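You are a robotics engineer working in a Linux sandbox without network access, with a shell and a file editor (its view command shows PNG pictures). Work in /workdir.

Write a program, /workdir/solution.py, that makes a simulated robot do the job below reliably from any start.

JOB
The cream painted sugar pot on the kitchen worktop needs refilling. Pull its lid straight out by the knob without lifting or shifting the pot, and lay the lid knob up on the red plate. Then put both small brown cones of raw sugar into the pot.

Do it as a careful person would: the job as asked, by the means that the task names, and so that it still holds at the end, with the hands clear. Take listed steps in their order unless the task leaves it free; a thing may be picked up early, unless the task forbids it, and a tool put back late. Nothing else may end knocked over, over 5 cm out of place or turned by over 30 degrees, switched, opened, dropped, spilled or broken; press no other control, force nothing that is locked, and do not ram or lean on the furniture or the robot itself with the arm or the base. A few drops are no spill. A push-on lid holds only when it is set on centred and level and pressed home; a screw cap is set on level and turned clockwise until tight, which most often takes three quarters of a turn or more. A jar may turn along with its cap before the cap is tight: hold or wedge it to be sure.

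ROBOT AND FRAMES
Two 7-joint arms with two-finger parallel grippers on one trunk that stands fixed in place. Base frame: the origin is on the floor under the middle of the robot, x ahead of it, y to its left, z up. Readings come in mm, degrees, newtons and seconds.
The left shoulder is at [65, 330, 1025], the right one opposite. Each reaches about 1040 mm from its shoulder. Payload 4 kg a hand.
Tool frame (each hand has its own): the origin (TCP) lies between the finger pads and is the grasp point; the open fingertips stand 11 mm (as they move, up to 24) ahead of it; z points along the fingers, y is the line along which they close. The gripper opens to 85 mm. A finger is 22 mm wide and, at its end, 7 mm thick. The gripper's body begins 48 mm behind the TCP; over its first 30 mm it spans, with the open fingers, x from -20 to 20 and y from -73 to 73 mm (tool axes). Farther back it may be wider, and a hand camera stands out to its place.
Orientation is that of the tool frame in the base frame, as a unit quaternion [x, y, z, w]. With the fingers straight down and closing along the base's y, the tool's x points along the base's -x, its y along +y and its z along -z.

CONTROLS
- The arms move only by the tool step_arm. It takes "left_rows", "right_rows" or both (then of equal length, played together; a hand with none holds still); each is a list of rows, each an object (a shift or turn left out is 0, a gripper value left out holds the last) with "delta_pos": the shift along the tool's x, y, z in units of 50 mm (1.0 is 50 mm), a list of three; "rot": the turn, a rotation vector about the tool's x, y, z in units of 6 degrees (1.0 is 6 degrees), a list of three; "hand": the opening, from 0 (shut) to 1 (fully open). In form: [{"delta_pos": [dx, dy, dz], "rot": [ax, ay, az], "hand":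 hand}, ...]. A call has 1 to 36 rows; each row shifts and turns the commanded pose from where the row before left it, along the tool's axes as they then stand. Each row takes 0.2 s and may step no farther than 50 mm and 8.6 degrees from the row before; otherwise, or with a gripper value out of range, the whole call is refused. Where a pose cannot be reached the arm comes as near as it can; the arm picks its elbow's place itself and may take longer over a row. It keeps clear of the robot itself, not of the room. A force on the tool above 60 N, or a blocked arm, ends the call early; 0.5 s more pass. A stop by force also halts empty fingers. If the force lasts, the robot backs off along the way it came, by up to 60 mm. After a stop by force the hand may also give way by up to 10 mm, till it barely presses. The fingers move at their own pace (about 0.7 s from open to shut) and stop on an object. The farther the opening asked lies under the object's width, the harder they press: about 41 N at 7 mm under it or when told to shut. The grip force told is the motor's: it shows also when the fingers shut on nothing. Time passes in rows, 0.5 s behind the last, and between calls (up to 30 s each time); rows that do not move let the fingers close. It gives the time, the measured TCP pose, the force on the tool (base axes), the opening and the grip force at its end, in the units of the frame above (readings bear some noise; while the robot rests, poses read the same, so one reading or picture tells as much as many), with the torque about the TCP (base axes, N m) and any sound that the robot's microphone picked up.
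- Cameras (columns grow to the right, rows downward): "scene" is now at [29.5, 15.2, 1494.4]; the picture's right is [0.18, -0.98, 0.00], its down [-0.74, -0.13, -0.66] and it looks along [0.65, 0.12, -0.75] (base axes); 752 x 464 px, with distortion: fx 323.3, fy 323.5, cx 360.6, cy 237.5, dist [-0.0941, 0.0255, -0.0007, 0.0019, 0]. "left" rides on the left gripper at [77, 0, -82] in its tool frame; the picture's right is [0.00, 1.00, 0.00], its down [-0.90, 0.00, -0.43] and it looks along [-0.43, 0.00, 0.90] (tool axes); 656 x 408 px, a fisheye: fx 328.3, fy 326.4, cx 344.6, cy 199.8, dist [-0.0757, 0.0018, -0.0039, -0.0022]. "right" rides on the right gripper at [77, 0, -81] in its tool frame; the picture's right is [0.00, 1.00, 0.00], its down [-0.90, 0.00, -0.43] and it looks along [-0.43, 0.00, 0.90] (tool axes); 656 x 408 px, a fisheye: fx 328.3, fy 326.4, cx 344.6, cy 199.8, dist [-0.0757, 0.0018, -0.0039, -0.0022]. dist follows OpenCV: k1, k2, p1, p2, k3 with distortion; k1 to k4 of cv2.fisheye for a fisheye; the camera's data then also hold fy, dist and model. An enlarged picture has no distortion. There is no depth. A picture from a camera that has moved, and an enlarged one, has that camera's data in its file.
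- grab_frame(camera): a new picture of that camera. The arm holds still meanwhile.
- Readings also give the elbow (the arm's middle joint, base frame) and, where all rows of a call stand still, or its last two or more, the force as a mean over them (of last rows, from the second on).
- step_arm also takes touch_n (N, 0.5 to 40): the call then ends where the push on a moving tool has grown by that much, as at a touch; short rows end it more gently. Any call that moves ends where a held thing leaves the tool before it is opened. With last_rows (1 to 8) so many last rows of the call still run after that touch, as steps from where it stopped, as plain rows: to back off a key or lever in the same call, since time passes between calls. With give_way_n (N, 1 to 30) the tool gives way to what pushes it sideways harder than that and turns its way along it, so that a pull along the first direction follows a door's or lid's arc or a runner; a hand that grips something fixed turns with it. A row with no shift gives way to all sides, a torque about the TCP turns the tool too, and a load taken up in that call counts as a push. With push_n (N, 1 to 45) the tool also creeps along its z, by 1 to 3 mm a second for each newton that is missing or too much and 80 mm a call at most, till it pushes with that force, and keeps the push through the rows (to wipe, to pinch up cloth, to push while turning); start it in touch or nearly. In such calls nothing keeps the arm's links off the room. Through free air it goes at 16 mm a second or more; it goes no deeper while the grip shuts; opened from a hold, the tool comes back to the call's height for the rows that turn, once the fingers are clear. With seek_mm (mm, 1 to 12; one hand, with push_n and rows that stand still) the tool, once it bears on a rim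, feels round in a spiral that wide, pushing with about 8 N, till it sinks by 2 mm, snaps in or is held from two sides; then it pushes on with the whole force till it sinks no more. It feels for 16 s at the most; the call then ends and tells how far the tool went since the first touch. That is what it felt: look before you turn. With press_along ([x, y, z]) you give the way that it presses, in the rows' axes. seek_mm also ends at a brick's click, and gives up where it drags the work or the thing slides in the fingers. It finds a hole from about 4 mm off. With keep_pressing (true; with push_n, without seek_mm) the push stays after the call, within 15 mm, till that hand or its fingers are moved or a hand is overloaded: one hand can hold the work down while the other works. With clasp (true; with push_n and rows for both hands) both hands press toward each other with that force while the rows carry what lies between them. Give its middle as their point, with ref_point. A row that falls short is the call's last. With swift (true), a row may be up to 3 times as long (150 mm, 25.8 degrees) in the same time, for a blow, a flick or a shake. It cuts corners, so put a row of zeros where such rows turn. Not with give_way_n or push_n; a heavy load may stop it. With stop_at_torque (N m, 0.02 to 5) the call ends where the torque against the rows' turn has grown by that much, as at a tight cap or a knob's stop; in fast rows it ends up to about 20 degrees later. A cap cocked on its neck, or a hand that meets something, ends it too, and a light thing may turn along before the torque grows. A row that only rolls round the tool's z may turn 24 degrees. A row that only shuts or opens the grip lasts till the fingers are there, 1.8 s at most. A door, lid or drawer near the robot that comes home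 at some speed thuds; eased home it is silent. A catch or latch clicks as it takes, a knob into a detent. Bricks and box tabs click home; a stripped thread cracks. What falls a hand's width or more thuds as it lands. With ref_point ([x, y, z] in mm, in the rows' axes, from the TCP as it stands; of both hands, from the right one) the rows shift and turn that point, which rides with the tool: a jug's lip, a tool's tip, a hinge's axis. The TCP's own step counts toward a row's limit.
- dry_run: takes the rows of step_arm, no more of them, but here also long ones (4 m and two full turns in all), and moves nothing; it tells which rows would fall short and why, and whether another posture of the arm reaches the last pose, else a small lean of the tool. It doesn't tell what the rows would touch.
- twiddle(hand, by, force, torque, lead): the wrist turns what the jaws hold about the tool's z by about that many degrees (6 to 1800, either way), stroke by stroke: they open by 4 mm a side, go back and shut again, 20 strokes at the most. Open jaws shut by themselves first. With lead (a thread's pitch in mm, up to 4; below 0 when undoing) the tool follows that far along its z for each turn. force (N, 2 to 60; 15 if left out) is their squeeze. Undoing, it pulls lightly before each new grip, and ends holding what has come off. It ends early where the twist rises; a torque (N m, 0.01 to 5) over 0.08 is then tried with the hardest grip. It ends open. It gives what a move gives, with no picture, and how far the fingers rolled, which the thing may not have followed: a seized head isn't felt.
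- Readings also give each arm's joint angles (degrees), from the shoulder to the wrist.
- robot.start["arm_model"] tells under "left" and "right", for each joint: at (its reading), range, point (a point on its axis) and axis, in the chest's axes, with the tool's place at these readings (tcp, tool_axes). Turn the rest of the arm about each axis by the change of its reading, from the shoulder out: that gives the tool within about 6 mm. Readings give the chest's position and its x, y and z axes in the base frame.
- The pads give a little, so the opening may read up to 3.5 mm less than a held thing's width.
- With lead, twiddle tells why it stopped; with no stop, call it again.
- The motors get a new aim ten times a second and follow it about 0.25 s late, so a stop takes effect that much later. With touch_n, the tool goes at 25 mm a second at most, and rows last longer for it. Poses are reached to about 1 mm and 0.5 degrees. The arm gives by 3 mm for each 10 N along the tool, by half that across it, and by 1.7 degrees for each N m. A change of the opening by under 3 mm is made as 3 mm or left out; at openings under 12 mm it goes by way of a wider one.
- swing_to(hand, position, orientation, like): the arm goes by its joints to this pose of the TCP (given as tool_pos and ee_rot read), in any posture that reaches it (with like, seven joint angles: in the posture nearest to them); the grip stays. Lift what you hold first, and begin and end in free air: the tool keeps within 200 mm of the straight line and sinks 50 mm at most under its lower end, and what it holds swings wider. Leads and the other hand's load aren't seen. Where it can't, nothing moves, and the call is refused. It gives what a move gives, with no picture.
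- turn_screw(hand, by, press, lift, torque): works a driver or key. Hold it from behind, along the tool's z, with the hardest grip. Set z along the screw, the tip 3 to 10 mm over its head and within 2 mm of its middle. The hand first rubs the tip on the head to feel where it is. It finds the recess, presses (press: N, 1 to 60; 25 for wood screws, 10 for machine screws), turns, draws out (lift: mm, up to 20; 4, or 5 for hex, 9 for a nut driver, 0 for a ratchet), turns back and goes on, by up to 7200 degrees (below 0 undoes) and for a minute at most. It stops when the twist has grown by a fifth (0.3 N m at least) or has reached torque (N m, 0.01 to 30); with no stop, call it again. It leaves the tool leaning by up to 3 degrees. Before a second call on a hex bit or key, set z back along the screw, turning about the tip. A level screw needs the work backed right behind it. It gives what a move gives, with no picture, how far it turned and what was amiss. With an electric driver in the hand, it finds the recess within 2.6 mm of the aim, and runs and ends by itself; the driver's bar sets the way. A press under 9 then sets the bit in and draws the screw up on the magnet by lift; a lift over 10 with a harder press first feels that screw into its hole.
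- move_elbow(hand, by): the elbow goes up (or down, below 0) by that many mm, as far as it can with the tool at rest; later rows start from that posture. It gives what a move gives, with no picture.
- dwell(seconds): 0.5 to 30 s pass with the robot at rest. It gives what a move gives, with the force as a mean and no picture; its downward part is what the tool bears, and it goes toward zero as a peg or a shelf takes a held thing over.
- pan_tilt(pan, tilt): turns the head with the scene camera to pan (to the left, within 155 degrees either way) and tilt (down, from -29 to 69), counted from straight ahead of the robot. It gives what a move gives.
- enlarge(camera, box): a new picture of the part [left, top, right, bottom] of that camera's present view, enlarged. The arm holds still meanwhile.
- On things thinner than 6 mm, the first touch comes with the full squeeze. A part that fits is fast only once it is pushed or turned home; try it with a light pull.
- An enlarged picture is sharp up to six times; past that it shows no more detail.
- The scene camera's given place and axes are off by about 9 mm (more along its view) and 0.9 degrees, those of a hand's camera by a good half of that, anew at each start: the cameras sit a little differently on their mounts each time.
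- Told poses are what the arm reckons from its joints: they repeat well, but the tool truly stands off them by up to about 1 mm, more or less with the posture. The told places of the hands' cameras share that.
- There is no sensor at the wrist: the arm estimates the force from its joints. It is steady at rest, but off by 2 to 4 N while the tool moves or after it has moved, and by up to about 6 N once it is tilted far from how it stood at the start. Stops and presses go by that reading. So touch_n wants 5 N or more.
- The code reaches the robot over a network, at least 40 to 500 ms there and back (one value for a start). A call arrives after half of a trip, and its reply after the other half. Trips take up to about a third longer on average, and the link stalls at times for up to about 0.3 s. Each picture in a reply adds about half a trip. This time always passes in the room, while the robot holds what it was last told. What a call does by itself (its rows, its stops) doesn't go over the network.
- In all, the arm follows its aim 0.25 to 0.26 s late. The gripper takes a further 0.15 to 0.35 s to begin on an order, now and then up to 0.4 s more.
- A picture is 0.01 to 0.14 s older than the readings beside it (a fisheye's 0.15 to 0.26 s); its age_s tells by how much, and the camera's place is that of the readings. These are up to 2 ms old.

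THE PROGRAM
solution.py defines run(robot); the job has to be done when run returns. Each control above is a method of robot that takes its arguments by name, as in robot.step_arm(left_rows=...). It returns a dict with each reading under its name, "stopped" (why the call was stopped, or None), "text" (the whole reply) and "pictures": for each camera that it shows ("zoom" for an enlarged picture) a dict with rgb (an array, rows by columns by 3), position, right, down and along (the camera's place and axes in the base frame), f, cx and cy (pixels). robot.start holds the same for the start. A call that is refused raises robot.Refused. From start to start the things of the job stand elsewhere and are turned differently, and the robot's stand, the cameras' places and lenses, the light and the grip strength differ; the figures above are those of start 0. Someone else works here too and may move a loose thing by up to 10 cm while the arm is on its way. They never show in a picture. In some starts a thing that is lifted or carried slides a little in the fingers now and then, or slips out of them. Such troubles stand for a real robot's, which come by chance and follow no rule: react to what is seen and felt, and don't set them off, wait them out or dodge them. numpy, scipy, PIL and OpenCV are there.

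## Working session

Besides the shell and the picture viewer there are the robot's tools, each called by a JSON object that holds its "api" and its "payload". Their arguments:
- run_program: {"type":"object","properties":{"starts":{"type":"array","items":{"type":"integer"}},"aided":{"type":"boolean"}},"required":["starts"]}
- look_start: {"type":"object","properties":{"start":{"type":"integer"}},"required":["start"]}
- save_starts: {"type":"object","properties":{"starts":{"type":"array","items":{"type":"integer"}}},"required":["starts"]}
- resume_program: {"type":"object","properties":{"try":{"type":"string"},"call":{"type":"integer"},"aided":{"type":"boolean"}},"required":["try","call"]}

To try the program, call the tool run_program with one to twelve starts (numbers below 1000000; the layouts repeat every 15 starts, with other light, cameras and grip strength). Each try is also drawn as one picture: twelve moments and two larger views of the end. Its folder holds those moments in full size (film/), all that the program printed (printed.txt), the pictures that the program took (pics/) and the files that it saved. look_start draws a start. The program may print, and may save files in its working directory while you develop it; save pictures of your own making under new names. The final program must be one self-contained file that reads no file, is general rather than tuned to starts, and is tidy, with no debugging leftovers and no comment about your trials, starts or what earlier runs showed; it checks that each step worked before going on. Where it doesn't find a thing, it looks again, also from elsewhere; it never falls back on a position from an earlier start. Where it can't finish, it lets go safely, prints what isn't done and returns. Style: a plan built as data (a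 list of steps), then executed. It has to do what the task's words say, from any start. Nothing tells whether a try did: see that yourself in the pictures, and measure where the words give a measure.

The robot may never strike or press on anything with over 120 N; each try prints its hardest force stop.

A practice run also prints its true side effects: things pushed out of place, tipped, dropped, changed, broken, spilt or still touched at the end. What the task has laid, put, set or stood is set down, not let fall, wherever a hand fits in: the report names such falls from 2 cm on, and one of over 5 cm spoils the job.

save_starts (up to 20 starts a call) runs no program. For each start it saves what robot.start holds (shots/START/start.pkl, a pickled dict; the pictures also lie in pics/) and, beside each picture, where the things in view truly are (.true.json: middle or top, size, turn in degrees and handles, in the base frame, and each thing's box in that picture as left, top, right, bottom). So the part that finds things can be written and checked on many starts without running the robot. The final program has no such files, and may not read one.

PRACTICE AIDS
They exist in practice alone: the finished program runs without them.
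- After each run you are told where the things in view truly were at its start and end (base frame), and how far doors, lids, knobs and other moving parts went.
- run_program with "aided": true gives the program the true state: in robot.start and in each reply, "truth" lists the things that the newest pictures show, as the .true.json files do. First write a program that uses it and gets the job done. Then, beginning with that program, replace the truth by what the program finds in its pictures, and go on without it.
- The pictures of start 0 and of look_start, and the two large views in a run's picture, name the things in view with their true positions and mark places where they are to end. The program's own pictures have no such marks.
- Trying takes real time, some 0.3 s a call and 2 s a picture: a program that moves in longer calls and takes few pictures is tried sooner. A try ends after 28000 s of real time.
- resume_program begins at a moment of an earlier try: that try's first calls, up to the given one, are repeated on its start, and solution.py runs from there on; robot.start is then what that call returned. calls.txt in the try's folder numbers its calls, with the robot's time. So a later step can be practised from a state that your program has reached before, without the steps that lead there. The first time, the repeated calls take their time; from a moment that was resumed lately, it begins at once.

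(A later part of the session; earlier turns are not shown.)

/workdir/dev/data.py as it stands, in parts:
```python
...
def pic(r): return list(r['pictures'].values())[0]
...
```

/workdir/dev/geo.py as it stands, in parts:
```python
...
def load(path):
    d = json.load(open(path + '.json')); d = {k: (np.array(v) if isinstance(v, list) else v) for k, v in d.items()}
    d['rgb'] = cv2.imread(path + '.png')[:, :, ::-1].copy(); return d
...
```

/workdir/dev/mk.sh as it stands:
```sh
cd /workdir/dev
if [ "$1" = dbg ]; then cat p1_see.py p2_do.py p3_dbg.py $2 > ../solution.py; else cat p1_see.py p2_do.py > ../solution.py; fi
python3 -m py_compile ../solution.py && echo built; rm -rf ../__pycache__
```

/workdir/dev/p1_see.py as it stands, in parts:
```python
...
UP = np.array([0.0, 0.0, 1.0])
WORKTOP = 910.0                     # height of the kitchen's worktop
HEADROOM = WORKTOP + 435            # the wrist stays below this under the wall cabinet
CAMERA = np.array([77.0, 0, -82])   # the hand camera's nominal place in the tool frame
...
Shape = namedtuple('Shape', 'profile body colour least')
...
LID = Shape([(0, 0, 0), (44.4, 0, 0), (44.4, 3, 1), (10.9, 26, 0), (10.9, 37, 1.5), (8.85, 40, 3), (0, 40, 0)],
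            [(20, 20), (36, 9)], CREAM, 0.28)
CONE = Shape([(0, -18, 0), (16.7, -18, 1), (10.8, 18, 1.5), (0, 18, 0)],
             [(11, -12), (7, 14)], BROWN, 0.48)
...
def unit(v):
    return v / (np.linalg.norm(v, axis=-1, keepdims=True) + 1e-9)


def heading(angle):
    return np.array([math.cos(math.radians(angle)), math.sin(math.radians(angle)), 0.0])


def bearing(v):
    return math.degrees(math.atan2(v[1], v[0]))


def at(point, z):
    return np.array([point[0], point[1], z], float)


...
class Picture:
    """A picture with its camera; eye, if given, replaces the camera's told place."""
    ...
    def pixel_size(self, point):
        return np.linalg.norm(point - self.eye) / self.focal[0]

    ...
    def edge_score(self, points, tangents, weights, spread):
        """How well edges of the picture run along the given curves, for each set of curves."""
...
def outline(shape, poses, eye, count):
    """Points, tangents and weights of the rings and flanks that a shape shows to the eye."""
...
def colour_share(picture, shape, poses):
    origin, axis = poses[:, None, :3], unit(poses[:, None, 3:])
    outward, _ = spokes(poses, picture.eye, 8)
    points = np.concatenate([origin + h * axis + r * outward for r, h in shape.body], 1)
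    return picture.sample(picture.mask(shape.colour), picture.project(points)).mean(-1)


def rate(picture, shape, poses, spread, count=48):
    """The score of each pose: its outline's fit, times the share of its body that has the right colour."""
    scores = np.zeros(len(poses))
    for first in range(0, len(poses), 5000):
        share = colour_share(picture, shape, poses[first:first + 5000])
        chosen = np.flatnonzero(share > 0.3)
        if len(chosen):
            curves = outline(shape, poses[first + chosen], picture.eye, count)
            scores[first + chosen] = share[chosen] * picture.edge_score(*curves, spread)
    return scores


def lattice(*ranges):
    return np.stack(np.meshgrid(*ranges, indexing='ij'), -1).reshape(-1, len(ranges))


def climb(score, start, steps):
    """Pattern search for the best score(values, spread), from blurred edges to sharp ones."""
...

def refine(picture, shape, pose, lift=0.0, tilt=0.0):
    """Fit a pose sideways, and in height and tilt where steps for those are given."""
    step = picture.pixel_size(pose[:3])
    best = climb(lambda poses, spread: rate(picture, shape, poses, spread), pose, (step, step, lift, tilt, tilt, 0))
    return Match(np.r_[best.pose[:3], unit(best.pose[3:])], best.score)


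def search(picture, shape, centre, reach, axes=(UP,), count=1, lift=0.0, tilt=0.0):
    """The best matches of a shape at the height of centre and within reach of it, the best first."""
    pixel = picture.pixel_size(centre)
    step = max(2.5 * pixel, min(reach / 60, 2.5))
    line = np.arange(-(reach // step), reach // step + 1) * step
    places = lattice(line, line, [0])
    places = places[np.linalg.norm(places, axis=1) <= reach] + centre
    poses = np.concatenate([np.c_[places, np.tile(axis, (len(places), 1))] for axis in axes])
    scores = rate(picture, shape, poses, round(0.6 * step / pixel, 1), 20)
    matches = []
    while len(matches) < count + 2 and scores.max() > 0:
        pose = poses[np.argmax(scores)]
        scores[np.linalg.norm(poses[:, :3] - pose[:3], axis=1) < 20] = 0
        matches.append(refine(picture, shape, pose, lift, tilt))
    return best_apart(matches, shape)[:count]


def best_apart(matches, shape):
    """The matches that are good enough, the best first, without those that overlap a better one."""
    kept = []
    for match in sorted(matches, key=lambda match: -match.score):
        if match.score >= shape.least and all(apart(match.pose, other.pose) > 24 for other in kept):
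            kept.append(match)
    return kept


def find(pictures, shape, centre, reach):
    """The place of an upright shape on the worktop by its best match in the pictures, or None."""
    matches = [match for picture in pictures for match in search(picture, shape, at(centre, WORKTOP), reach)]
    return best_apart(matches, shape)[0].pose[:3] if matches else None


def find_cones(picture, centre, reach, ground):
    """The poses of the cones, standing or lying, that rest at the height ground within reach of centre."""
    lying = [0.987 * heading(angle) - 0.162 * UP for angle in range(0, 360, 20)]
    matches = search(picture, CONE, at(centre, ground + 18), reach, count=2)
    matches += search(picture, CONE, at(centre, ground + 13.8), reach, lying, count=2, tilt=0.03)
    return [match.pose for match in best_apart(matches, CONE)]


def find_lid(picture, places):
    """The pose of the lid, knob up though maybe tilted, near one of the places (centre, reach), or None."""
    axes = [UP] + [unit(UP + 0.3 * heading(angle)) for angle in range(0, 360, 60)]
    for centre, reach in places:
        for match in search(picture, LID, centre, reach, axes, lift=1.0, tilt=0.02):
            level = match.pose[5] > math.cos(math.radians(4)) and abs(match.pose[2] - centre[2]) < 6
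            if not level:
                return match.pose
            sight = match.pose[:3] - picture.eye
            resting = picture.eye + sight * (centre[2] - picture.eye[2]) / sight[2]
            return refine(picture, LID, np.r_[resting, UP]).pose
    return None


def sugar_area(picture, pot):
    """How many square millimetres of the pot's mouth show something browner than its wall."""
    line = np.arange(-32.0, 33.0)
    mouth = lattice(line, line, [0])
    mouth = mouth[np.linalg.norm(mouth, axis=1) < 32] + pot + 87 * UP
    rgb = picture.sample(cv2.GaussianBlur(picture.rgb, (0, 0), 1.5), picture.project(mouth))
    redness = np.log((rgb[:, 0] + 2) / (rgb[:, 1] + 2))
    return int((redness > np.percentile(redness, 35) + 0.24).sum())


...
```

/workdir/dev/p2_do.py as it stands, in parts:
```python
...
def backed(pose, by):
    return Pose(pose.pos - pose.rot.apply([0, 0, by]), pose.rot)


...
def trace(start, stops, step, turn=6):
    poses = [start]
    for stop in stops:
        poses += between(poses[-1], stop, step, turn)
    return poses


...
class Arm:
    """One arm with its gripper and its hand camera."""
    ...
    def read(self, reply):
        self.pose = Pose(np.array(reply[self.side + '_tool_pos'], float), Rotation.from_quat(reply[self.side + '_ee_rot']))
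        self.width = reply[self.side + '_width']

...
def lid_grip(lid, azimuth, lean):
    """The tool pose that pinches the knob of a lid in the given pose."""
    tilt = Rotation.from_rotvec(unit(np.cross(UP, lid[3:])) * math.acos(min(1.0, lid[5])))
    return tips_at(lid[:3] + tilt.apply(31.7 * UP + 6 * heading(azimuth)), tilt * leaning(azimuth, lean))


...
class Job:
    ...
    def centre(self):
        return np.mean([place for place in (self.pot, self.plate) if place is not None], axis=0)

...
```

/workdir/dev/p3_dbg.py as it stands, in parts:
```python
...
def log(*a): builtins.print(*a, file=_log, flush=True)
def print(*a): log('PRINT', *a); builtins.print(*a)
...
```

```bash
cd /workdir/dev; python3 - <<'E'
s=open('p1_see.py').read()
a=s.index("def rate(picture"); b=s.index("def lattice(")
s=s[:a]+'''def rate(pictures, shape, poses, spread, count=48):
    """The mean score of each pose: its outline's fit, times the share of its body that has the right colour."""
    scores = np.zeros(len(poses))
    for first in range(0, len(poses), 5000):
        chosen = np.arange(first, min(first + 5000, len(poses)))
        for picture in pictures:
            share = colour_share(picture, shape, poses[chosen])
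            chosen, share = chosen[share > 0.3], share[share > 0.3]
            if not len(chosen):
                break
            scores[chosen] += share * picture.edge_score(*outline(shape, poses[chosen], picture.eye, count), spread)
    return scores / len(pictures)


'''+s[b:]
s=s.replace('''def refine(picture, shape, pose, lift=0.0, tilt=0.0):
    """Fit a pose sideways, and in height and tilt where steps for those are given."""
    step = picture.pixel_size(pose[:3])
    best = climb(lambda poses, spread: rate(picture, shape, poses, spread), pose, (step, step, lift, tilt, tilt, 0))
''','''def refine(pictures, shape, pose, lift=0.0, tilt=0.0):
    """Fit a pose sideways, and in height and tilt where steps for those are given."""
    step = pictures[0].pixel_size(pose[:3])
    steps = np.r_[step, step, lift, tilt * (np.arange(3) != np.argmax(abs(pose[3:])))]
    best = climb(lambda poses, spread: rate(pictures, shape, poses, spread), pose, steps)
''')
s=s.replace("def search(picture, shape,","def search(pictures, shape,").replace("pixel = picture.pixel_size(centre)\n    step = max","pixel = pictures[0].pixel_size(centre)\n    step = max")
s=s.replace("scores = rate(picture, shape, poses, round","scores = rate(pictures, shape, poses, round").replace("matches.append(refine(picture, shape","matches.append(refine(pictures, shape")
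s=s.replace("search(picture, shape, at(centre, WORKTOP), reach)","search([picture], shape, at(centre, WORKTOP), reach)")
s=s.replace("search(picture, CONE,","search([picture], CONE,").replace("search(picture, LID,","search([picture], LID,").replace("refine(picture, LID","refine([picture], LID")
s=s.replace("BROWN = ","PALE = ((-0.2, 0.14), (-0.6, 0.05), 45)\nBROWN = ")
s=s.replace("CONE = Shape(","UPSET_LID = Shape([(0, 0, 0), (44.4, 0, 1), (44.4, 3, 1), (10.9, 26, 0), (0, 26, 0)],\n                  [(18, 1), (37, 1)], PALE, 0.3)\nCONE = Shape(")
open('p1_see.py','w').write(s)
E
cat > ev7.py <<'E'
import sys,time
from data import *
exec(open('p1_see.py').read())
np.set_printoptions(precision=2, suppress=True, linewidth=200)
import __main__
LID0=LID._replace(least=0.05); UP0=UPSET_LID._replace(least=0.05)
up=[UP]+[unit(UP+0.3*heading(a)) for a in range(0,360,60)]
down=[-UP]+[0.72*heading(a)-0.69*UP for a in range(0,360,20)]
def show(n,ms,T):
    for m in ms[:2]:
        c=m.pose[:3]+20*m.pose[3:]
        print('   ',n,'%.2f'%m.score,'err',np.round(c-T['centre']).astype(int),'tilt %.0f'%np.degrees(np.arccos(m.pose[5])),'w %.0f'%bearing(m.pose[3:]))
for d in sorted(glob.glob('/workdir/runs/012_*')):
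    k=pickle.load(open(d+'/keep2.pkl','rb'))
    P=[Picture(pic(r),r['eye']) for r in k[1:]]
    upset=d[-2:] in('30','32','36','39','42')
    i=len(P)-6 if upset else len(P)-4
    T=[t for r in k[i+1:i+4] for t in r['truth'] if t['name']=='sugar pot lid'][0]
    print(d[-7:],T['centre'],T['tilt'])
    c=np.array(T['centre'])+[20,-30,0]
    t=time.time()
    show('far up',search(P[i:i+2],LID0,at(c,WORKTOP+4),300,up,count=2,lift=1.,tilt=.02),T)
    show('far dn',search(P[i:i+2],UP0,at(c,WORKTOP+33),300,down,count=2,lift=1.,tilt=.03),T); print('    %.1fs'%(time.time()-t))
    show('hov up',search(P[i+2:i+3],LID0,at(c,WORKTOP+4),130,up,lift=1.,tilt=.02),T)
    if upset: show('near dn',search(P[i+3:i+5],UP0,at(c,WORKTOP+33),60,down,lift=1.,tilt=.03),T)
E
python3 ev7.py
```

```text
start30 [745.0, 325.0, 930.0] 134
    far up 0.36 err [-24   2  31] tilt 30 w 180
    far up 0.24 err [ -7 112  15] tilt 20 w -26
    far dn 0.72 err [-2  2  1] tilt 138 w -1
    far dn 0.58 err [-17 131 -26] tilt 146 w 133
    9.9s
    hov up 0.24 err [  9 -21 -16] tilt 29 w -48
    near dn 0.74 err [-1 -1  2] tilt 134 w -3
start31 [280.0, 698.0, 939.0] 13
    far up 0.52 err [1 1 2] tilt 13 w 98
    far up 0.14 err [-58  88 -13] tilt 20 w 123
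    far dn 0.79 err [  3  -6 -37] tilt 170 w -68
    far dn 0.50 err [-81  66 -32] tilt 141 w -137
    7.5s
    hov up 0.66 err [0 0 3] tilt 13 w 99
start32 [724.0, 259.0, 939.0] 121
    far up 0.26 err [ 8 97 -3] tilt 26 w -49
    far up 0.21 err [ 49 104  37] tilt 15 w 103
    far dn 0.58 err [ -3 113 -33] tilt 148 w 126
    7.4s
    hov up 0.13 err [-11 -32 -17] tilt 13 w -119
    near dn 0.50 err [0 0 4] tilt 121 w -103
start33 [749.0, 290.0, 940.0] 13
    far up 0.58 err [-3 -4 -1] tilt 14 w 121
    far up 0.20 err [-12 129  -1] tilt 20 w -10
    far dn 0.78 err [  3 -12 -38] tilt 165 w -49
    far dn 0.58 err [-23 148 -39] tilt 146 w 133
    7.9s
    hov up 0.63 err [ 0 -3  1] tilt 14 w 120
start36 [811.0, 150.0, 937.0] 138
    far up 0.27 err [ -1 218  10] tilt 23 w -41
    far up 0.27 err [ 42 229  42] tilt 8 w 102
    far dn 0.58 err [ -8 235 -28] tilt 148 w 126
    far dn 0.47 err [ 3  0 -2] tilt 136 w 122
    8.8s
    hov up 0.31 err [ 23 -16 -14] tilt 31 w -74
    near dn 0.66 err [0 0 0] tilt 139 w 119
start39 [775.0, 368.0, 930.0] 134
    far up 0.26 err [ 3 91  5] tilt 34 w -63
    far up 0.19 err [ 62 112  31] tilt 6 w 127
    far dn 0.58 err [ -6 109 -23] tilt 146 w 119
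    far dn 0.57 err [-4  0  1] tilt 134 w -99
    8.7s
    hov up 0.18 err [ 1 25  8] tilt 16 w -171
    near dn 0.58 err [-1  1  1] tilt 134 w -102
start40 [836.0, 315.0, 940.0] 13
    far up 0.50 err [0 1 5] tilt 13 w 83
    far up 0.26 err [44 91  1] tilt 28 w -74
    far dn 0.75 err [  0  -8 -32] tilt 169 w -92
    far dn 0.56 err [ 37 109 -28] tilt 150 w 108
    9.4s
    hov up 0.65 err [0 1 1] tilt 14 w 74
start42 [588.0, 363.0, 930.0] 134
    far up 0.21 err [193  36   7] tilt 26 w -65
    far up 0.20 err [ 87 228   1] tilt 28 w -57
    far dn 0.81 err [1 2 5] tilt 136 w -3
    far dn 0.48 err [189  28 -17] tilt 176 w -54
    9.6s
    hov up 0.08 err [-80 -46   9] tilt 16 w -92
    near dn 0.80 err [1 0 4] tilt 134 w -5
```

```bash
cd /workdir/dev; cat > x3.py <<'E'

def run(robot):
    arm = Arm(robot, 'left')
    def rows(*stops):
        poses = [arm.pose, *stops]
        return [{'delta_pos': (a.rot.inv().apply(b.pos - a.pos) / 50).tolist(), 'rot': ((a.rot.inv() * b.rot).as_rotvec(degrees=True) / 6).tolist()} for a, b in zip(poses, poses[1:])]
    lid = np.array([280.5, 693.6, 920, -0.03, 0.22, 0.975])
    for az in (60, 90, 110, 150):
        g = lid_grip(lid, az, 31)
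        r = robot.dry_run(left_rows=rows(backed(g, 28), g))
        print(az, {k: v for k, v in r.items() if k != 'pictures'})
E
sh mk.sh dbg x3.py; sed -n 30,41p ../runs/012_start31/calls.txt
```

```text
built
30 63.5 s step_arm
31 63.6 s grab_frame
32 65.6 s step_arm
33 65.8 s grab_frame
34 68.1 s step_arm
35 68.3 s grab_frame
36 72.7 s step_arm
37 72.9 s grab_frame
38 74.4 s step_arm
39 76.1 s step_arm
40 77.8 s step_arm
41 80.4 s step_arm
```

{"api": "resume_program", "payload": {"try": "012_start31", "call": 34, "aided": true}}

```text
start 31: the program ran to its end; ended at 69 s after 4 calls; force stops 0; side effects: sugar pot lid was dropped, not set down; sugar pot lid was let fall 10 cm into its place; picture: runs/013_start31/film.png
truly, at the start (base frame, mm): sugar pot lid middle [220.0, 779.0, 1022.0], turned -90.0 degrees; stall plate middle [341.0, 586.0, 918.0], turned -113.0 degrees; small cone of raw sugar middle [185.0, 642.0, 928.0], turned 144.0 degrees; painted sugar pot middle [220.0, 779.0, 956.0], turned -90.0 degrees; small cone of raw sugar middle [53.0, 584.0, 928.0], turned -48.0 degrees
truly, at the end (base frame, mm): sugar pot lid middle [280.0, 698.0, 939.0], turned 165.0 degrees; stall plate middle [342.0, 585.0, 918.0], turned -112.0 degrees; small cone of raw sugar middle [185.0, 642.0, 928.0], turned 144.0 degrees; painted sugar pot middle [220.0, 779.0, 956.0], turned -90.0 degrees; small cone of raw sugar middle [53.0, 584.0, 928.0], turned -48.0 degrees; hand gel bottle middle [130.0, 919.0, 1020.0], turned 0.0 degrees; hand gel pump middle [130.0, 903.0, 1172.0], slid to -0.0 (shut 0.0, open 14.0); tub lid middle [-20.0, 839.0, 1066.0], turned -90.0 degrees; storage tub middle [-20.0, 839.0, 985.0], turned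 -90.0 degrees; cup of ground coffee middle [250.0, 1019.0, 950.0], turned -90.0 degrees; sponge middle [370.0, 1000.0, 926.0]; jar of mayonnaise middle [520.0, -190.0, 845.0], turned -70.0 degrees
truly, parts that move: hand gel pump slides from 0 (shut) to 14 (open) mm: -0 at the start, -0 to -0 on the way, -0 at the end
b lid', 'centre': [-20.0, 839.0, 1066.0], 'size': [152.0, 152.0, 12.0], 'yaw': -90.0, 'tilt': 0, 'foot_top_z': [1060.0, 1072.0]}, {'name': 'storage tub', 'centre': [-20.0, 839.0, 985.0], 'size': [144.0, 137.0, 150.0], 'yaw': -90.0, 'tilt': 0, 'foot_top_z': [910.0, 1060.0]}, {'name': 'cup of ground coffee', 'centre': [250.0, 1019.0, 950.0], 'size': [76.0, 76.0, 80.0], 'yaw': -90.0, 'tilt': 0, 'foot_top_z': [910.0, 990.0]}, {'name': 'sponge', 'centre': [370.0, 1000.0, 926.0], 'corners': [[416.0, 969.0, 928.0], [416.0, 1030.0, 924.0], [325.0, 1030.0, 928.0], [325.0, 970.0, 924.0]], 'top_z': 942.0}, {'name': 'jar of mayonnaise', 'centre': [520.0, -190.0, 845.0], 'size': [92.0, 92.0, 170.0], 'yaw': -70.0, 'tilt': 0, 'foot_top_z': [760.0, 930.0]}]}
150 {'stopped': None, 'text': 'every row is in reach', 'every row is in reach': '', 'truth': [{'name': 'sugar pot lid', 'centre': [280.0, 698.0, 939.0], 'size': [90.0, 90.0, 40.0], 'yaw': 165.0, 'tilt': 13, 'foot_top_z': [907.0, 972.0]}, {'name': 'stall plate', 'centre': [342.0, 585.0, 918.0], 'size': [200.0, 173.0, 17.0], 'yaw': -112.0, 'tilt': 0, 'foot_top_z': [910.0, 927.0]}, {'name': 'small cone of raw sugar', 'centre': [185.0, 642.0, 928.0], 'size': [34.0, 34.0, 36.0], 'yaw': 144.0, 'tilt': 0, 'foot_top_z': [910.0, 946.0]}, {'name': 'painted sugar pot', 'centre': [220.0, 779.0, 956.0], 'size': [104.0, 99.0, 92.0], 'yaw': -90.0, 'tilt': 0, 'foot_top_z': [910.0, 1002.0]}, {'name': 'small cone of raw sugar', 'centre':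 [53.0, 584.0, 928.0], 'size': [34.0, 34.0, 36.0], 'yaw': -48.0, 'tilt': 0, 'foot_top_z': [910.0, 946.0]}, {'name': 'hand gel bottle', 'centre': [130.0, 919.0, 1020.0], 'size': [90.0, 60.0, 220.0], 'yaw': 0.0, 'tilt': 0, 'foot_top_z': [910.0, 1130.0]}, {'name': 'tub lid', 'centre': [-20.0, 839.0, 1066.0], 'size': [152.0, 152.0, 12.0], 'yaw': -90.0, 'tilt': 0, 'foot_top_z': [1060.0, 1072.0]}, {'name': 'storage tub', 'centre': [-20.0, 839.0, 985.0], 'size': [144.0, 137.0, 150.0], 'yaw': -90.0, 'tilt': 0, 'foot_top_z': [910.0, 1060.0]}, {'name': 'cup of ground coffee', 'centre': [250.0, 1019.0, 950.0], 'size': [76.0, 76.0, 80.0], 'yaw': -90.0, 'tilt': 0, 'foot_top_z': [910.0, 990.0]}, {'name': 'sponge', 'centre': [370.0, 1000.0, 926.0], 'corners': [[416.0, 969.0, 928.0], [416.0, 1030.0, 924.0], [325.0, 1030.0, 928.0], [325.0, 970.0, 924.0]], 'top_z': 942.0}, {'name': 'jar of mayonnaise', 'centre': [520.0, -190.0, 845.0], 'size': [92.0, 92.0, 170.0], 'yaw': -70.0, 'tilt': 0, 'foot_top_z': [760.0, 930.0]}]}
```

```bash
cd /workdir; cut -c1-260 runs/013_start31/printed.txt | sed "s/'truth.*//"; sed -n 60,76p runs/012_start31/log.txt | grep -v grab_frame | cut -c1-170 | tail -9
```

```text
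60 {'stopped': None, 'text': 'every row is in reach', 'every row is in reach': '', 
90 {'stopped': None, 'text': 'every row is in reach', 'every row is in reach': '', 
110 {'stopped': None, 'text': 'every row is in reach', 'every row is in reach': '', 
150 {'stopped': None, 'text': 'every row is in reach', 'every row is in reach': '', 
       scores 0.61
     find_lid -> [280.1 693.7 918.5  -0.    0.2   1. ] 0.1s
   step_arm 9 t 74.4 pos [284.6, 694.7, 992.9] F [2.0, -1.0, 1.3] w 45.9 g 0.1 J [-175, -41, -90, 102, -34, 64, -18] 
PRINT drops: the arm fell short of its aim
== let_go
   step_arm 5 t 76.1 pos [290.4, 681.9, 1035.8] F [1.0, 1.4, -0.2] w 46.2 g 0.1 J [-171, -39, -85, 97, -31, 71, -20] 
== withdraw
   step_arm 5 t 77.8 pos [296.5, 668.3, 1078.5] F [2.1, 2.2, 2.3] w 46.2 g 0.1 J [-168, -37, -81, 92, -28, 77, -23] 
   step_arm 10 t 80.4 pos [196.5, 542.7, 1195.5] F [1.8, 1.7, 0.6] w 85.1 g 0.1 J [-110, -28, -21, 100, -20, 87, 29] 
```

```bash
cd /workdir; python3 - <<'E'
import re,glob,numpy as np
for d in sorted(glob.glob('runs/0[01][189]_*/log.txt')):
    J=np.array([[int(v) for v in m.split(',')] for m in re.findall(r'J \[(.*?)\]',open(d).read())][1:])
    if len(J): print(d[5:16],J.min(0),J.max(0))
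E
cat > dev/x3.py <<'E'

def run(robot):
    arm = Arm(robot, 'left')
    def rows(*stops, step=30):
        poses = trace(arm.pose, stops, step)
        return [{'delta_pos': (a.rot.inv().apply(b.pos - a.pos) / 50).tolist(), 'rot': ((a.rot.inv() * b.rot).as_rotvec(degrees=True) / 6).tolist()} for a, b in zip(poses, poses[1:])]
    print(robot.start['left_joint angles'], robot.start['left_elbow'])
    g = backed(arm.pose, -28)
    print(robot.dry_run(left_rows=rows(g, step=4))['text'])
    r = robot.step_arm(left_rows=rows(g, step=4), touch_n=5); arm.read(r)
    print(r['text'][:600])
    print(robot.dry_run(left_rows=rows(g, step=4))['text'])
    r = robot.move_elbow(hand='left', by=100); arm.read(r)
    print(r['left_joint angles'], r['left_elbow'], r['text'][:200])
    r = robot.step_arm(left_rows=rows(g, step=4), touch_n=5); arm.read(r)
    print(r['left_joint angles'], arm.pose.pos - g.pos)
E
sh dev/mk.sh dbg x3.py
```

```text
008_start0/ [-32 -20 -29  67 -25  26 -16] [ -2  39   6 122  23  56  34]
009_start1/ [-174  -51  -67   99  -55   27  -28] [-58  18  29 134  30  89  97]
009_start10 [-55  -6 -38  29 -24  39 -20] [  4  54   1 102  24  67  30]
009_start12 [-23 -17 -22  59 -21  26 -14] [  4  42  10 120  14  59  30]
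009_start13 [-16 -14  -4  56 -15  24 -21] [  7  45  19 126  15  54  23]
009_start14 [-42 -25 -46  71 -26  26 -25] [  3  39   9 113  28  56  36]
009_start15 [-24 -17 -24  66 -22  24 -13] [  1  38   8 124  18  56  30]
009_start6/ [ -8  -9  -7  47 -16  26 -21] [ 11  48  16 118  15  64  24]
009_start8/ [-48 -19 -40  66 -32   2 -30] [ -2  40   7 126  30  58  41]
011_start17 [-103  -24 -142   68  -24   26  -63] [  4  47   8 132  52  68  34]
011_start18 [-44 -20 -37  66 -28  23 -22] [  0  41   8 124  28  59  37]
011_start19 [-29 -17 -25  60 -25  27 -16] [  1  42   8 113  19  61  34]
011_start20 [-63 -28 -55  73 -33  29 -30] [ -3  42   4 130  35  58  42]
011_start22 [-19 -16 -19  63 -18  27 -54] [  4  39  13 111  22  58  28]
011_start24 [-38 -17 -34  52 -30  31 -20] [ -2  45   8 110  26  64  39]
011_start25 [-28  -6 -17  32 -19  25 -22] [  2  57  -5 118  16  67  26]
011_start26 [-26 -15 -20  62 -22  14 -53] [ 13  40  27 112  27  60  30]
built
```

{"api": "resume_program", "payload": {"try": "012_start31", "call": 36}}

```text
start 31: the program ran to its end; ended at 77 s after 5 calls; force stops 0; side effects: sugar pot lid was dropped, not set down; sugar pot lid was let fall 10 cm into its place; picture: runs/014_start31/film.png
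truly, at the start (base frame, mm): sugar pot lid middle [220.0, 779.0, 1022.0], turned -90.0 degrees; stall plate middle [341.0, 586.0, 918.0], turned -113.0 degrees; small cone of raw sugar middle [185.0, 642.0, 928.0], turned 144.0 degrees; painted sugar pot middle [220.0, 779.0, 956.0], turned -90.0 degrees; small cone of raw sugar middle [53.0, 584.0, 928.0], turned -48.0 degrees
truly, at the end (base frame, mm): sugar pot lid middle [280.0, 698.0, 939.0], turned 165.0 degrees; stall plate middle [342.0, 585.0, 918.0], turned -112.0 degrees; small cone of raw sugar middle [185.0, 642.0, 928.0], turned 144.0 degrees; painted sugar pot middle [220.0, 779.0, 956.0], turned -90.0 degrees; small cone of raw sugar middle [53.0, 584.0, 928.0], turned -48.0 degrees; hand gel bottle middle [130.0, 919.0, 1020.0], turned 0.0 degrees; hand gel pump middle [130.0, 903.0, 1172.0], slid to -0.0 (shut 0.0, open 14.0); sponge middle [370.0, 1000.0, 926.0]; cup of ground coffee middle [250.0, 1019.0, 950.0], turned -90.0 degrees; storage tub middle [-20.0, 839.0, 985.0], turned -90.0 degrees; tub lid middle [-20.0, 839.0, 1066.0], turned -90.0 degrees; jar of mayonnaise middle [520.0, -190.0, 845.0], turned -70.0 degrees
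truly, parts that move: hand gel pump slides from 0 (shut) to 14 (open) mm: -0 at the start, -0 to -0 on the way, -0 at the end
[-175.3, -47.0, -82.1, 100.5, -40.3, 71.1, -11.2] [370.0, 292.9, 1307.0]
left hand would fall short: row 3, 6, 8 (row 3: joint 1 at its end (1 is at the shoulder); short by 5.0 mm and 0.0 degrees; another posture of the arm reaches the last pose)
t: 74.2
left_tool_pos: [285.5, 694.8, 995.6]
left_ee_rot: [0.577, 0.801, 0.074, -0.143]
left_force: [1.4, -0.4, 1.3]
left_wrist_torque: [0.14, 0.21, 0.17]
left_width: 45.9
left_grip_force: 0.1
left_joint angles: [-175.5, -44.1, -86.5, 100.8, -37.1, 67.5, -14.6]
left_elbow: [354.9, 296.0, 1323.1]
left hand out of reach, approached as far as the arm can: row 3 (row 3: joint 1 at its end (1 is at the shoulder); short by 5.0 mm and 0.0 degrees)
right_tool_pos: [320.5, -296.9, 1199.4]
right_ee_rot: [0.001, 1.0, 0.0, 0.0]
right_force: [-2.2, 1.3, -1.1]
right_wrist_torque: [-0.12, -0.3, 0.14]
right_w
left hand would fall short: row 2, 4 (row 2: joint 1 at its end (1 is at the shoulder); short by 5.0 mm and 1.0 degrees; another posture of the arm reaches the last pose)
[-175.5, -42.2, -88.7, 100.9, -34.8, 65.9, -16.8] [345.0, 296.1, 1332.1] t: 75.4
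left_tool_pos: [285.5, 694.7, 995.6]
left_ee_rot: [0.577, 0.801, 0.074, -0.143]
left_force: [1.6, 0.3, 1.2]
left_wrist_torque: [0.12, 0.35, 0.1]
left_width: 45.9
left_grip_force: 0.0
left_join
[-175.2, -43.2, -87.7, 102.5, -36.7, 64.8, -14.5] [ 2.6 -5.1 14.6]
```

```bash
cd /workdir; grep -v -E "grab_frame|scores|enlarge|find" runs/009_start1/log.txt | sed -E 's/ F \[[^]]*\]//; s/ g [0-9.]+//; s/step_arm//; s/stopped.*//' | tr -s ' ' | cut -c1-110 | head -70; python3 - <<'E'
import pickle,numpy as np
k=pickle.load(open('/workdir/runs/009_start1/keep2.pkl','rb'))
m=k[0]['arm_model']['left']
for a,b,c in zip(m['at'],m['point'],m['axis']): print(a,np.round(b),np.round(c,2))
E
```

```text
 0 t 4.8 pos [350.9, 415.1, 1213.8] w 85.1 J [-1, -1, 15, 76, 0, 104, -164] 
 swing_to 0 t 15.0 pos [203.5, 548.5, 1195.6] w 85.1 J [-58, -22, 5, 100, -6, 82, 21] 
== survey
 2 t 16.1 pos [203.7, 548.9, 1194.4] w 85.1 J [-58, -22, 5, 100, -6, 82, 21] 
 6 t 18.5 pos [297.1, 445.1, 1195.1] w 85.1 J [-60, -24, -21, 99, -7, 82, -3] 
 camera_mount -> [ 73.4 6.1 -77.5] 0.9s
== take_lid
 choose [ 0. 40. 0.]
 12 t 24.9 pos [195.7, 720.9, 1081.2] w 46.4 J [-71, -10, 0, 123, 1, 27, -1] 
 choose [ 0. 35. 0.]
 3 t 27.5 pos [212.0, 757.5, 1076.7] w 46.4 J [-70, -2, 0, 114, 1, 34, -2] 
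 8 t 30.3 pos [217.3, 771.1, 1052.8] w 46.4 J [-70, 1, 0, 115, 0, 29, -1] 
 1 t 32.4 pos [217.2, 771.1, 1053.2] w 22.1 J [-70, 1, 0, 115, 0, 29, -1] 
 6 t 34.2 pos [217.0, 771.6, 1078.9] w 22.1 J [-70, 0, 0, 112, 0, 34, -1] 
== lay_lid
 choose [-30. 35. 0.]
 18 t 38.6 pos [332.1, 587.5, 996.7] w 22.1 J [-62, -1, 3, 130, -47, 38, 87] 
 choose [-30. 35. 0.]
 3 t 40.4 pos [333.0, 585.0, 985.1] w 22.1 J [-62, 0, 3, 131, -49, 37, 89] 
 7 t 42.5 pos [332.9, 585.1, 966.8] w 22.1 J [-62, 2, 3, 134, -55, 34, 97] 
 1 t 43.8 pos [332.9, 585.1, 966.8] w 46.4 J [-62, 2, 3, 134, -55, 34, 97] 
 5 t 45.5 pos [313.3, 580.7, 995.5] w 46.4 J [-64, -3, 5, 132, -47, 40, 90] 
== check_lid
 choose [ 0. 32. 0.]
 7 t 47.7 pos [292.3, 542.1, 1059.8] w 46.4 J [-84, -24, -24, 128, -26, 45, 30] 
 9 t 51.5 pos [134.3, 579.7, 1195.2] w 85.1 J [-91, -22, -3, 99, -12, 83, 29] 
== take_cone
 choose [-20. 35. 0.]
 6 t 55.9 pos [141.2, 594.9, 1060.0] w 46.4 J [-81, -24, 14, 132, -25, 49, 59] 
 choose [ 0. 18. 0.]
 6 t 60.4 pos [177.3, 623.1, 995.0] w 46.4 J [-100, -8, -28, 126, -7, 43, 7] 
 13 t 64.5 pos [181.8, 635.2, 952.7] w 46.4 J [-99, -1, -30, 130, -1, 33, 0] 
 1 t 66.0 pos [181.7, 634.9, 952.7] w 26.2 J [-99, -1, -30, 130, 0, 33, 0] 
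 4 t 67.5 pos [181.7, 634.3, 970.6] w 26.2 J [-99, -3, -29, 127, -3, 38, 2] 
== put_cone
 choose [ 0. 25. 0.]
 11 t 70.5 pos [192.7, 706.9, 1061.9] w 26.2 J [-100, -4, -28, 112, -3, 46, 3] 
 8 t 73.2 pos [211.1, 755.3, 1050.0] w 26.2 J [-96, 5, -28, 107, 5, 44, -5] 
 9 t 75.7 pos [214.4, 767.2, 1023.4] w 26.2 J [-95, 8, -27, 108, 8, 39, -8] 
 9 t 78.2 pos [219.4, 779.0, 996.1] w 26.2 J [-94, 13, -29, 110, 14, 35, -14] 
 1 t 79.5 pos [219.4, 779.0, 996.2] w 30.7 J [-94, 13, -29, 110, 14, 35, -14] 
== check_pot
 6 t 81.5 pos [213.2, 758.8, 1040.5] w 30.7 J [-97, 6, -30, 107, 7, 42, -8] 
 choose [ 0. 35. 0.]
 3 t 82.8 pos [202.3, 732.2, 1061.9] w 45.4 J [-101, -5, -27, 118, -6, 31, 6] 
 sugar_area -> 258 0.0s
== take_cone
 choose [-30. 35. 0.]
 11 t 86.5 pos [24.1, 526.1, 1060.3] w 45.4 J [-95, -36, 29, 133, -15, 61, 64] 
 choose [60. 25. 0.]
 17 t 93.2 pos [77.8, 571.5, 992.1] w 45.4 J [-169, -51, -56, 127, -29, 66, -27] 
 13 t 97.2 pos [63.1, 578.3, 950.5] w 45.4 J [-174, -50, -63, 132, -33, 57, -25] 
 1 t 99.2 pos [63.1, 578.4, 950.6] w 26.2 J [-174, -50, -63, 132, -33, 57, -25] 
 4 t 100.8 pos [63.1, 578.5, 968.5] w 26.2 J [-173, -49, -60, 130, -31, 60, -26] 
== put_cone
 choose [ 0. 25. 0.]
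 23 t 106.1 pos [193.9, 703.0, 1062.1] w 26.2 J [-152, -12, -67, 112, -21, 49, 22] 
 9 t 109.6 pos [210.5, 756.0, 1049.4] w 26.2 J [-126, 10, -63, 106, 17, 45, -16] 
 8 t 111.9 pos [214.8, 766.8, 1023.4] w 26.2 J [-120, 15, -60, 108, 24, 42, -22] 
 9 t 114.5 pos [219.0, 779.3, 995.9] w 26.2 J [-114, 18, -55, 109, 30, 38, -28] 
 1 t 115.8 pos [219.0, 779.3, 996.2] w 31.4 J [-114, 18, -55, 109, 30, 38, -28] 
== check_pot
 6 t 117.8 pos [213.1, 760.0, 1041.3] w 31.4 J [-124, 12, -63, 106, 21, 44, -20] 
 choose [ 0. 35. 0.]
 3 t 119.7 pos [202.2, 731.9, 1062.2] w 46.1 J [-139, -9, -59, 118, -21, 33, 21] 
 sugar_area -> 756 0.0s
== keep_lid
 choose [ 0. 32. 0.]
 8 t 122.7 pos [292.0, 542.4, 1059.4] w 46.1 J [-108, -29, -34, 128, -40, 54, 49] 
== withdraw
-1.04 [  60.  330. -128.] [ 0.  0. -1.]
-0.67 [ 60. 335.   0.] [-0.02  1.    0.  ]
15.37 [ 57. 342. 210.] [-0.01 -0.    1.  ]
76.36 [ 57. 336. 421.] [-0.28  0.96 -0.  ]
0.14 [252. 387. 472.] [0.93 0.27 0.25]
104.31 [351. 416. 498.] [-0.28  0.96 -0.  ]
-163.56 [351. 415. 331.] [-0. -0. -1.]
```

```bash
cd /workdir/dev; python3 - <<'E'
s=open('p1_see.py').read()
s=s.replace("[(18, 1), (37, 1)], PALE, 0.3)","[(15, 8), (34, 4)], PALE, 0.3)")
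a=s.index("def search(pictures"); b=s.index("def best_apart(")
s=s[:a]+'''def search(pictures, shape, centre, reach, axes=(UP,), count=1, lift=0.0, tilt=0.0, beside=None):
    """The best matches of a shape at the height of centre, within reach of it and not at the place beside."""
    pixel = pictures[0].pixel_size(centre)
    step = max(2.5 * pixel, min(reach / 60, 2.5))
    line = np.arange(-(reach // step), reach // step + 1) * step
    places = lattice(line, line, [0])
    places = places[np.linalg.norm(places, axis=1) <= reach] + centre
    if beside is not None:
        places = places[np.linalg.norm(places[:, :2] - beside[:2], axis=1) > 65]
    poses = np.concatenate([np.c_[places, np.tile(axis, (len(places), 1))] for axis in axes])
    scores = rate(pictures, shape, poses, round(0.6 * step / pixel, 1), 20)
    matches = []
    while len(matches) < count + 2 and scores.max(initial=0) > 0:
        pose = poses[np.argmax(scores)]
        scores[np.linalg.norm(poses[:, :3] - pose[:3], axis=1) < 20] = 0
        matches.append(refine(pictures, shape, pose, lift, tilt))
    return best_apart(matches, shape)[:count]


'''+s[b:]
a=s.index("def find_cones("); b=s.index("def sugar_area(")
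s=s[:a]+'''def tilted(angle, count):
    """Axes all round that are tilted from the upright by angle."""
    sin, cos = math.sin(math.radians(angle)), math.cos(math.radians(angle))
    return [sin * heading(turn) + cos * UP for turn in np.arange(count) * 360 / count]


def find_cones(picture, centre, reach, ground):
    """The poses of the cones, standing or lying, that rest at the height ground within reach of centre."""
    matches = search([picture], CONE, at(centre, ground + 18), reach, count=2)
    matches += search([picture], CONE, at(centre, ground + 13.8), reach, tilted(99.3, 18), count=2, tilt=0.03)
    return [match.pose for match in best_apart(matches, CONE)]


def underside(shape, pose):
    """The height of a shape's lowest point."""
    slant = math.hypot(pose[3], pose[4])
    return pose[2] + min(height * pose[5] - radius * slant for radius, height, _ in shape.profile)


def find_lid(pictures, centre, reach, pot):
    """The pose of the lid within reach of centre, on the pot or fallen beside it, or None.

    One picture does not tell which way an overturned lid leans, so that is sought only where there are two.
    """
    kinds = [(LID, RIM, 0, [UP], None), (LID, WORKTOP + 4, 0, [UP, *tilted(16, 6)], pot)]
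    kinds.sort(key=lambda kind: abs(kind[1] - centre[2]))
    if len(pictures) > 1:
        kinds.append((UPSET_LID, WORKTOP + 4, 30, [-UP, *tilted(134, 18)], pot))
    matches = []
    for shape, support, height, axes, beside in kinds:
        found = search(pictures, shape, at(centre, support + height), reach, axes, 2, 1.0, 0.02, beside)
        matches += [match for match in found if -12 < underside(LID, match.pose) - support < 16]
        if any(match.score > 0.42 for match in matches):
            break
    return max(matches, key=lambda match: match.score).pose if matches else None


'''+s[b:]
s=s.replace("HEADROOM = ","RIM = WORKTOP + 92                  # height of the pot's rim\nHEADROOM = ")
open('p1_see.py','w').write(s)
E
cat > ev7.py <<'E'
import sys,time
from data import *
exec(open('p1_see.py').read())
np.set_printoptions(precision=2, suppress=True, linewidth=200)
def show(n,P,c,reach,pot,T):
    t=time.time(); p=find_lid(P,c,reach,pot)
    if p is None: print('   ',n,None,'%.1fs'%(time.time()-t)); return
    c=p[:3]+20*p[3:]
    print('   ',n,'%.2f'%rate(P,LID if p[5]>.5 else UPSET_LID,p[None],.8)[0],'err',np.round(c-T['centre']).astype(int),'tilt %.0f'%np.degrees(np.arccos(p[5])),'w %.0f'%bearing(p[3:]),'%.1fs'%(time.time()-t))
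for d in sorted(glob.glob('/workdir/runs/012_*')):
    k=pickle.load(open(d+'/keep2.pkl','rb'))
    P=[Picture(pic(r),r['eye']) for r in k[1:]]
    upset=d[-2:] in('30','32','36','39','42')
    i=len(P)-6 if upset else len(P)-4
    T=[t for r in k[i+1:i+4] for t in r['truth'] if t['name']=='sugar pot lid'][0]
    pot=at([t for r in k[i+1:i+4] for t in r['truth'] if t['name']=='painted sugar pot'][0]['centre'],WORKTOP)
    print(d[-7:],T['centre'],T['tilt'])
    c=at(T['centre'],912)+[20,-30,0]
    show('far',P[i:i+2],pot-[0,100,0],380,pot,T)
    show('hov',P[i+2:i+3],c,160,pot,T)
    if upset:
        show('near',P[i+3:i+5],c,100,pot,T)
        show('far2',[P[i+1],P[i+5]],pot-[0,100,0],380,pot,T)
E
python3 ev7.py
```

```text
start30 [745.0, 325.0, 930.0] 134
    far 0.72 err [-3  1  1] tilt 138 w -3 13.4s
    hov None 1.8s
    near 0.74 err [-1 -1  2] tilt 135 w -2 5.3s
    far2 0.65 err [-6  4  1] tilt 145 w 12 13.5s
start31 [280.0, 698.0, 939.0] 13
    far 0.52 err [1 1 2] tilt 12 w 98 3.8s
    hov 0.66 err [0 0 3] tilt 13 w 98 1.0s
start32 [724.0, 259.0, 939.0] 121
    far 0.54 err [ 0 -1 -2] tilt 123 w -102 8.1s
    hov None 1.4s
    near 0.59 err [0 0 4] tilt 122 w -105 4.1s
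    far2 None 9.3s
start33 [749.0, 290.0, 940.0] 13
    far 0.58 err [-3 -4  0] tilt 14 w 120 2.9s
    hov 0.63 err [ 0 -3  1] tilt 14 w 120 1.1s
start36 [811.0, 150.0, 937.0] 138
    far 0.53 err [-10   3  11] tilt 135 w 122 10.6s
    hov None 1.5s
    near 0.66 err [0 0 1] tilt 139 w 119 4.3s
    far2 0.40 err [ 5 -1 -8] tilt 142 w 116 11.1s
start39 [775.0, 368.0, 930.0] 134
    far 0.57 err [-3  1  0] tilt 134 w -99 13.6s
    hov None 1.9s
    near 0.59 err [-1  2  0] tilt 136 w -101 6.0s
    far2 0.44 err [-149  231   -5] tilt 156 w 101 10.2s
start40 [836.0, 315.0, 940.0] 13
    far 0.50 err [0 1 5] tilt 13 w 83 4.0s
    hov 0.65 err [0 1 1] tilt 14 w 74 1.1s
start42 [588.0, 363.0, 930.0] 134
    far 0.81 err [2 2 4] tilt 136 w -3 11.9s
    hov None 1.5s
    near 0.80 err [1 1 4] tilt 134 w -6 3.8s
    far2 0.84 err [1 0 9] tilt 134 w -4 10.0s
```

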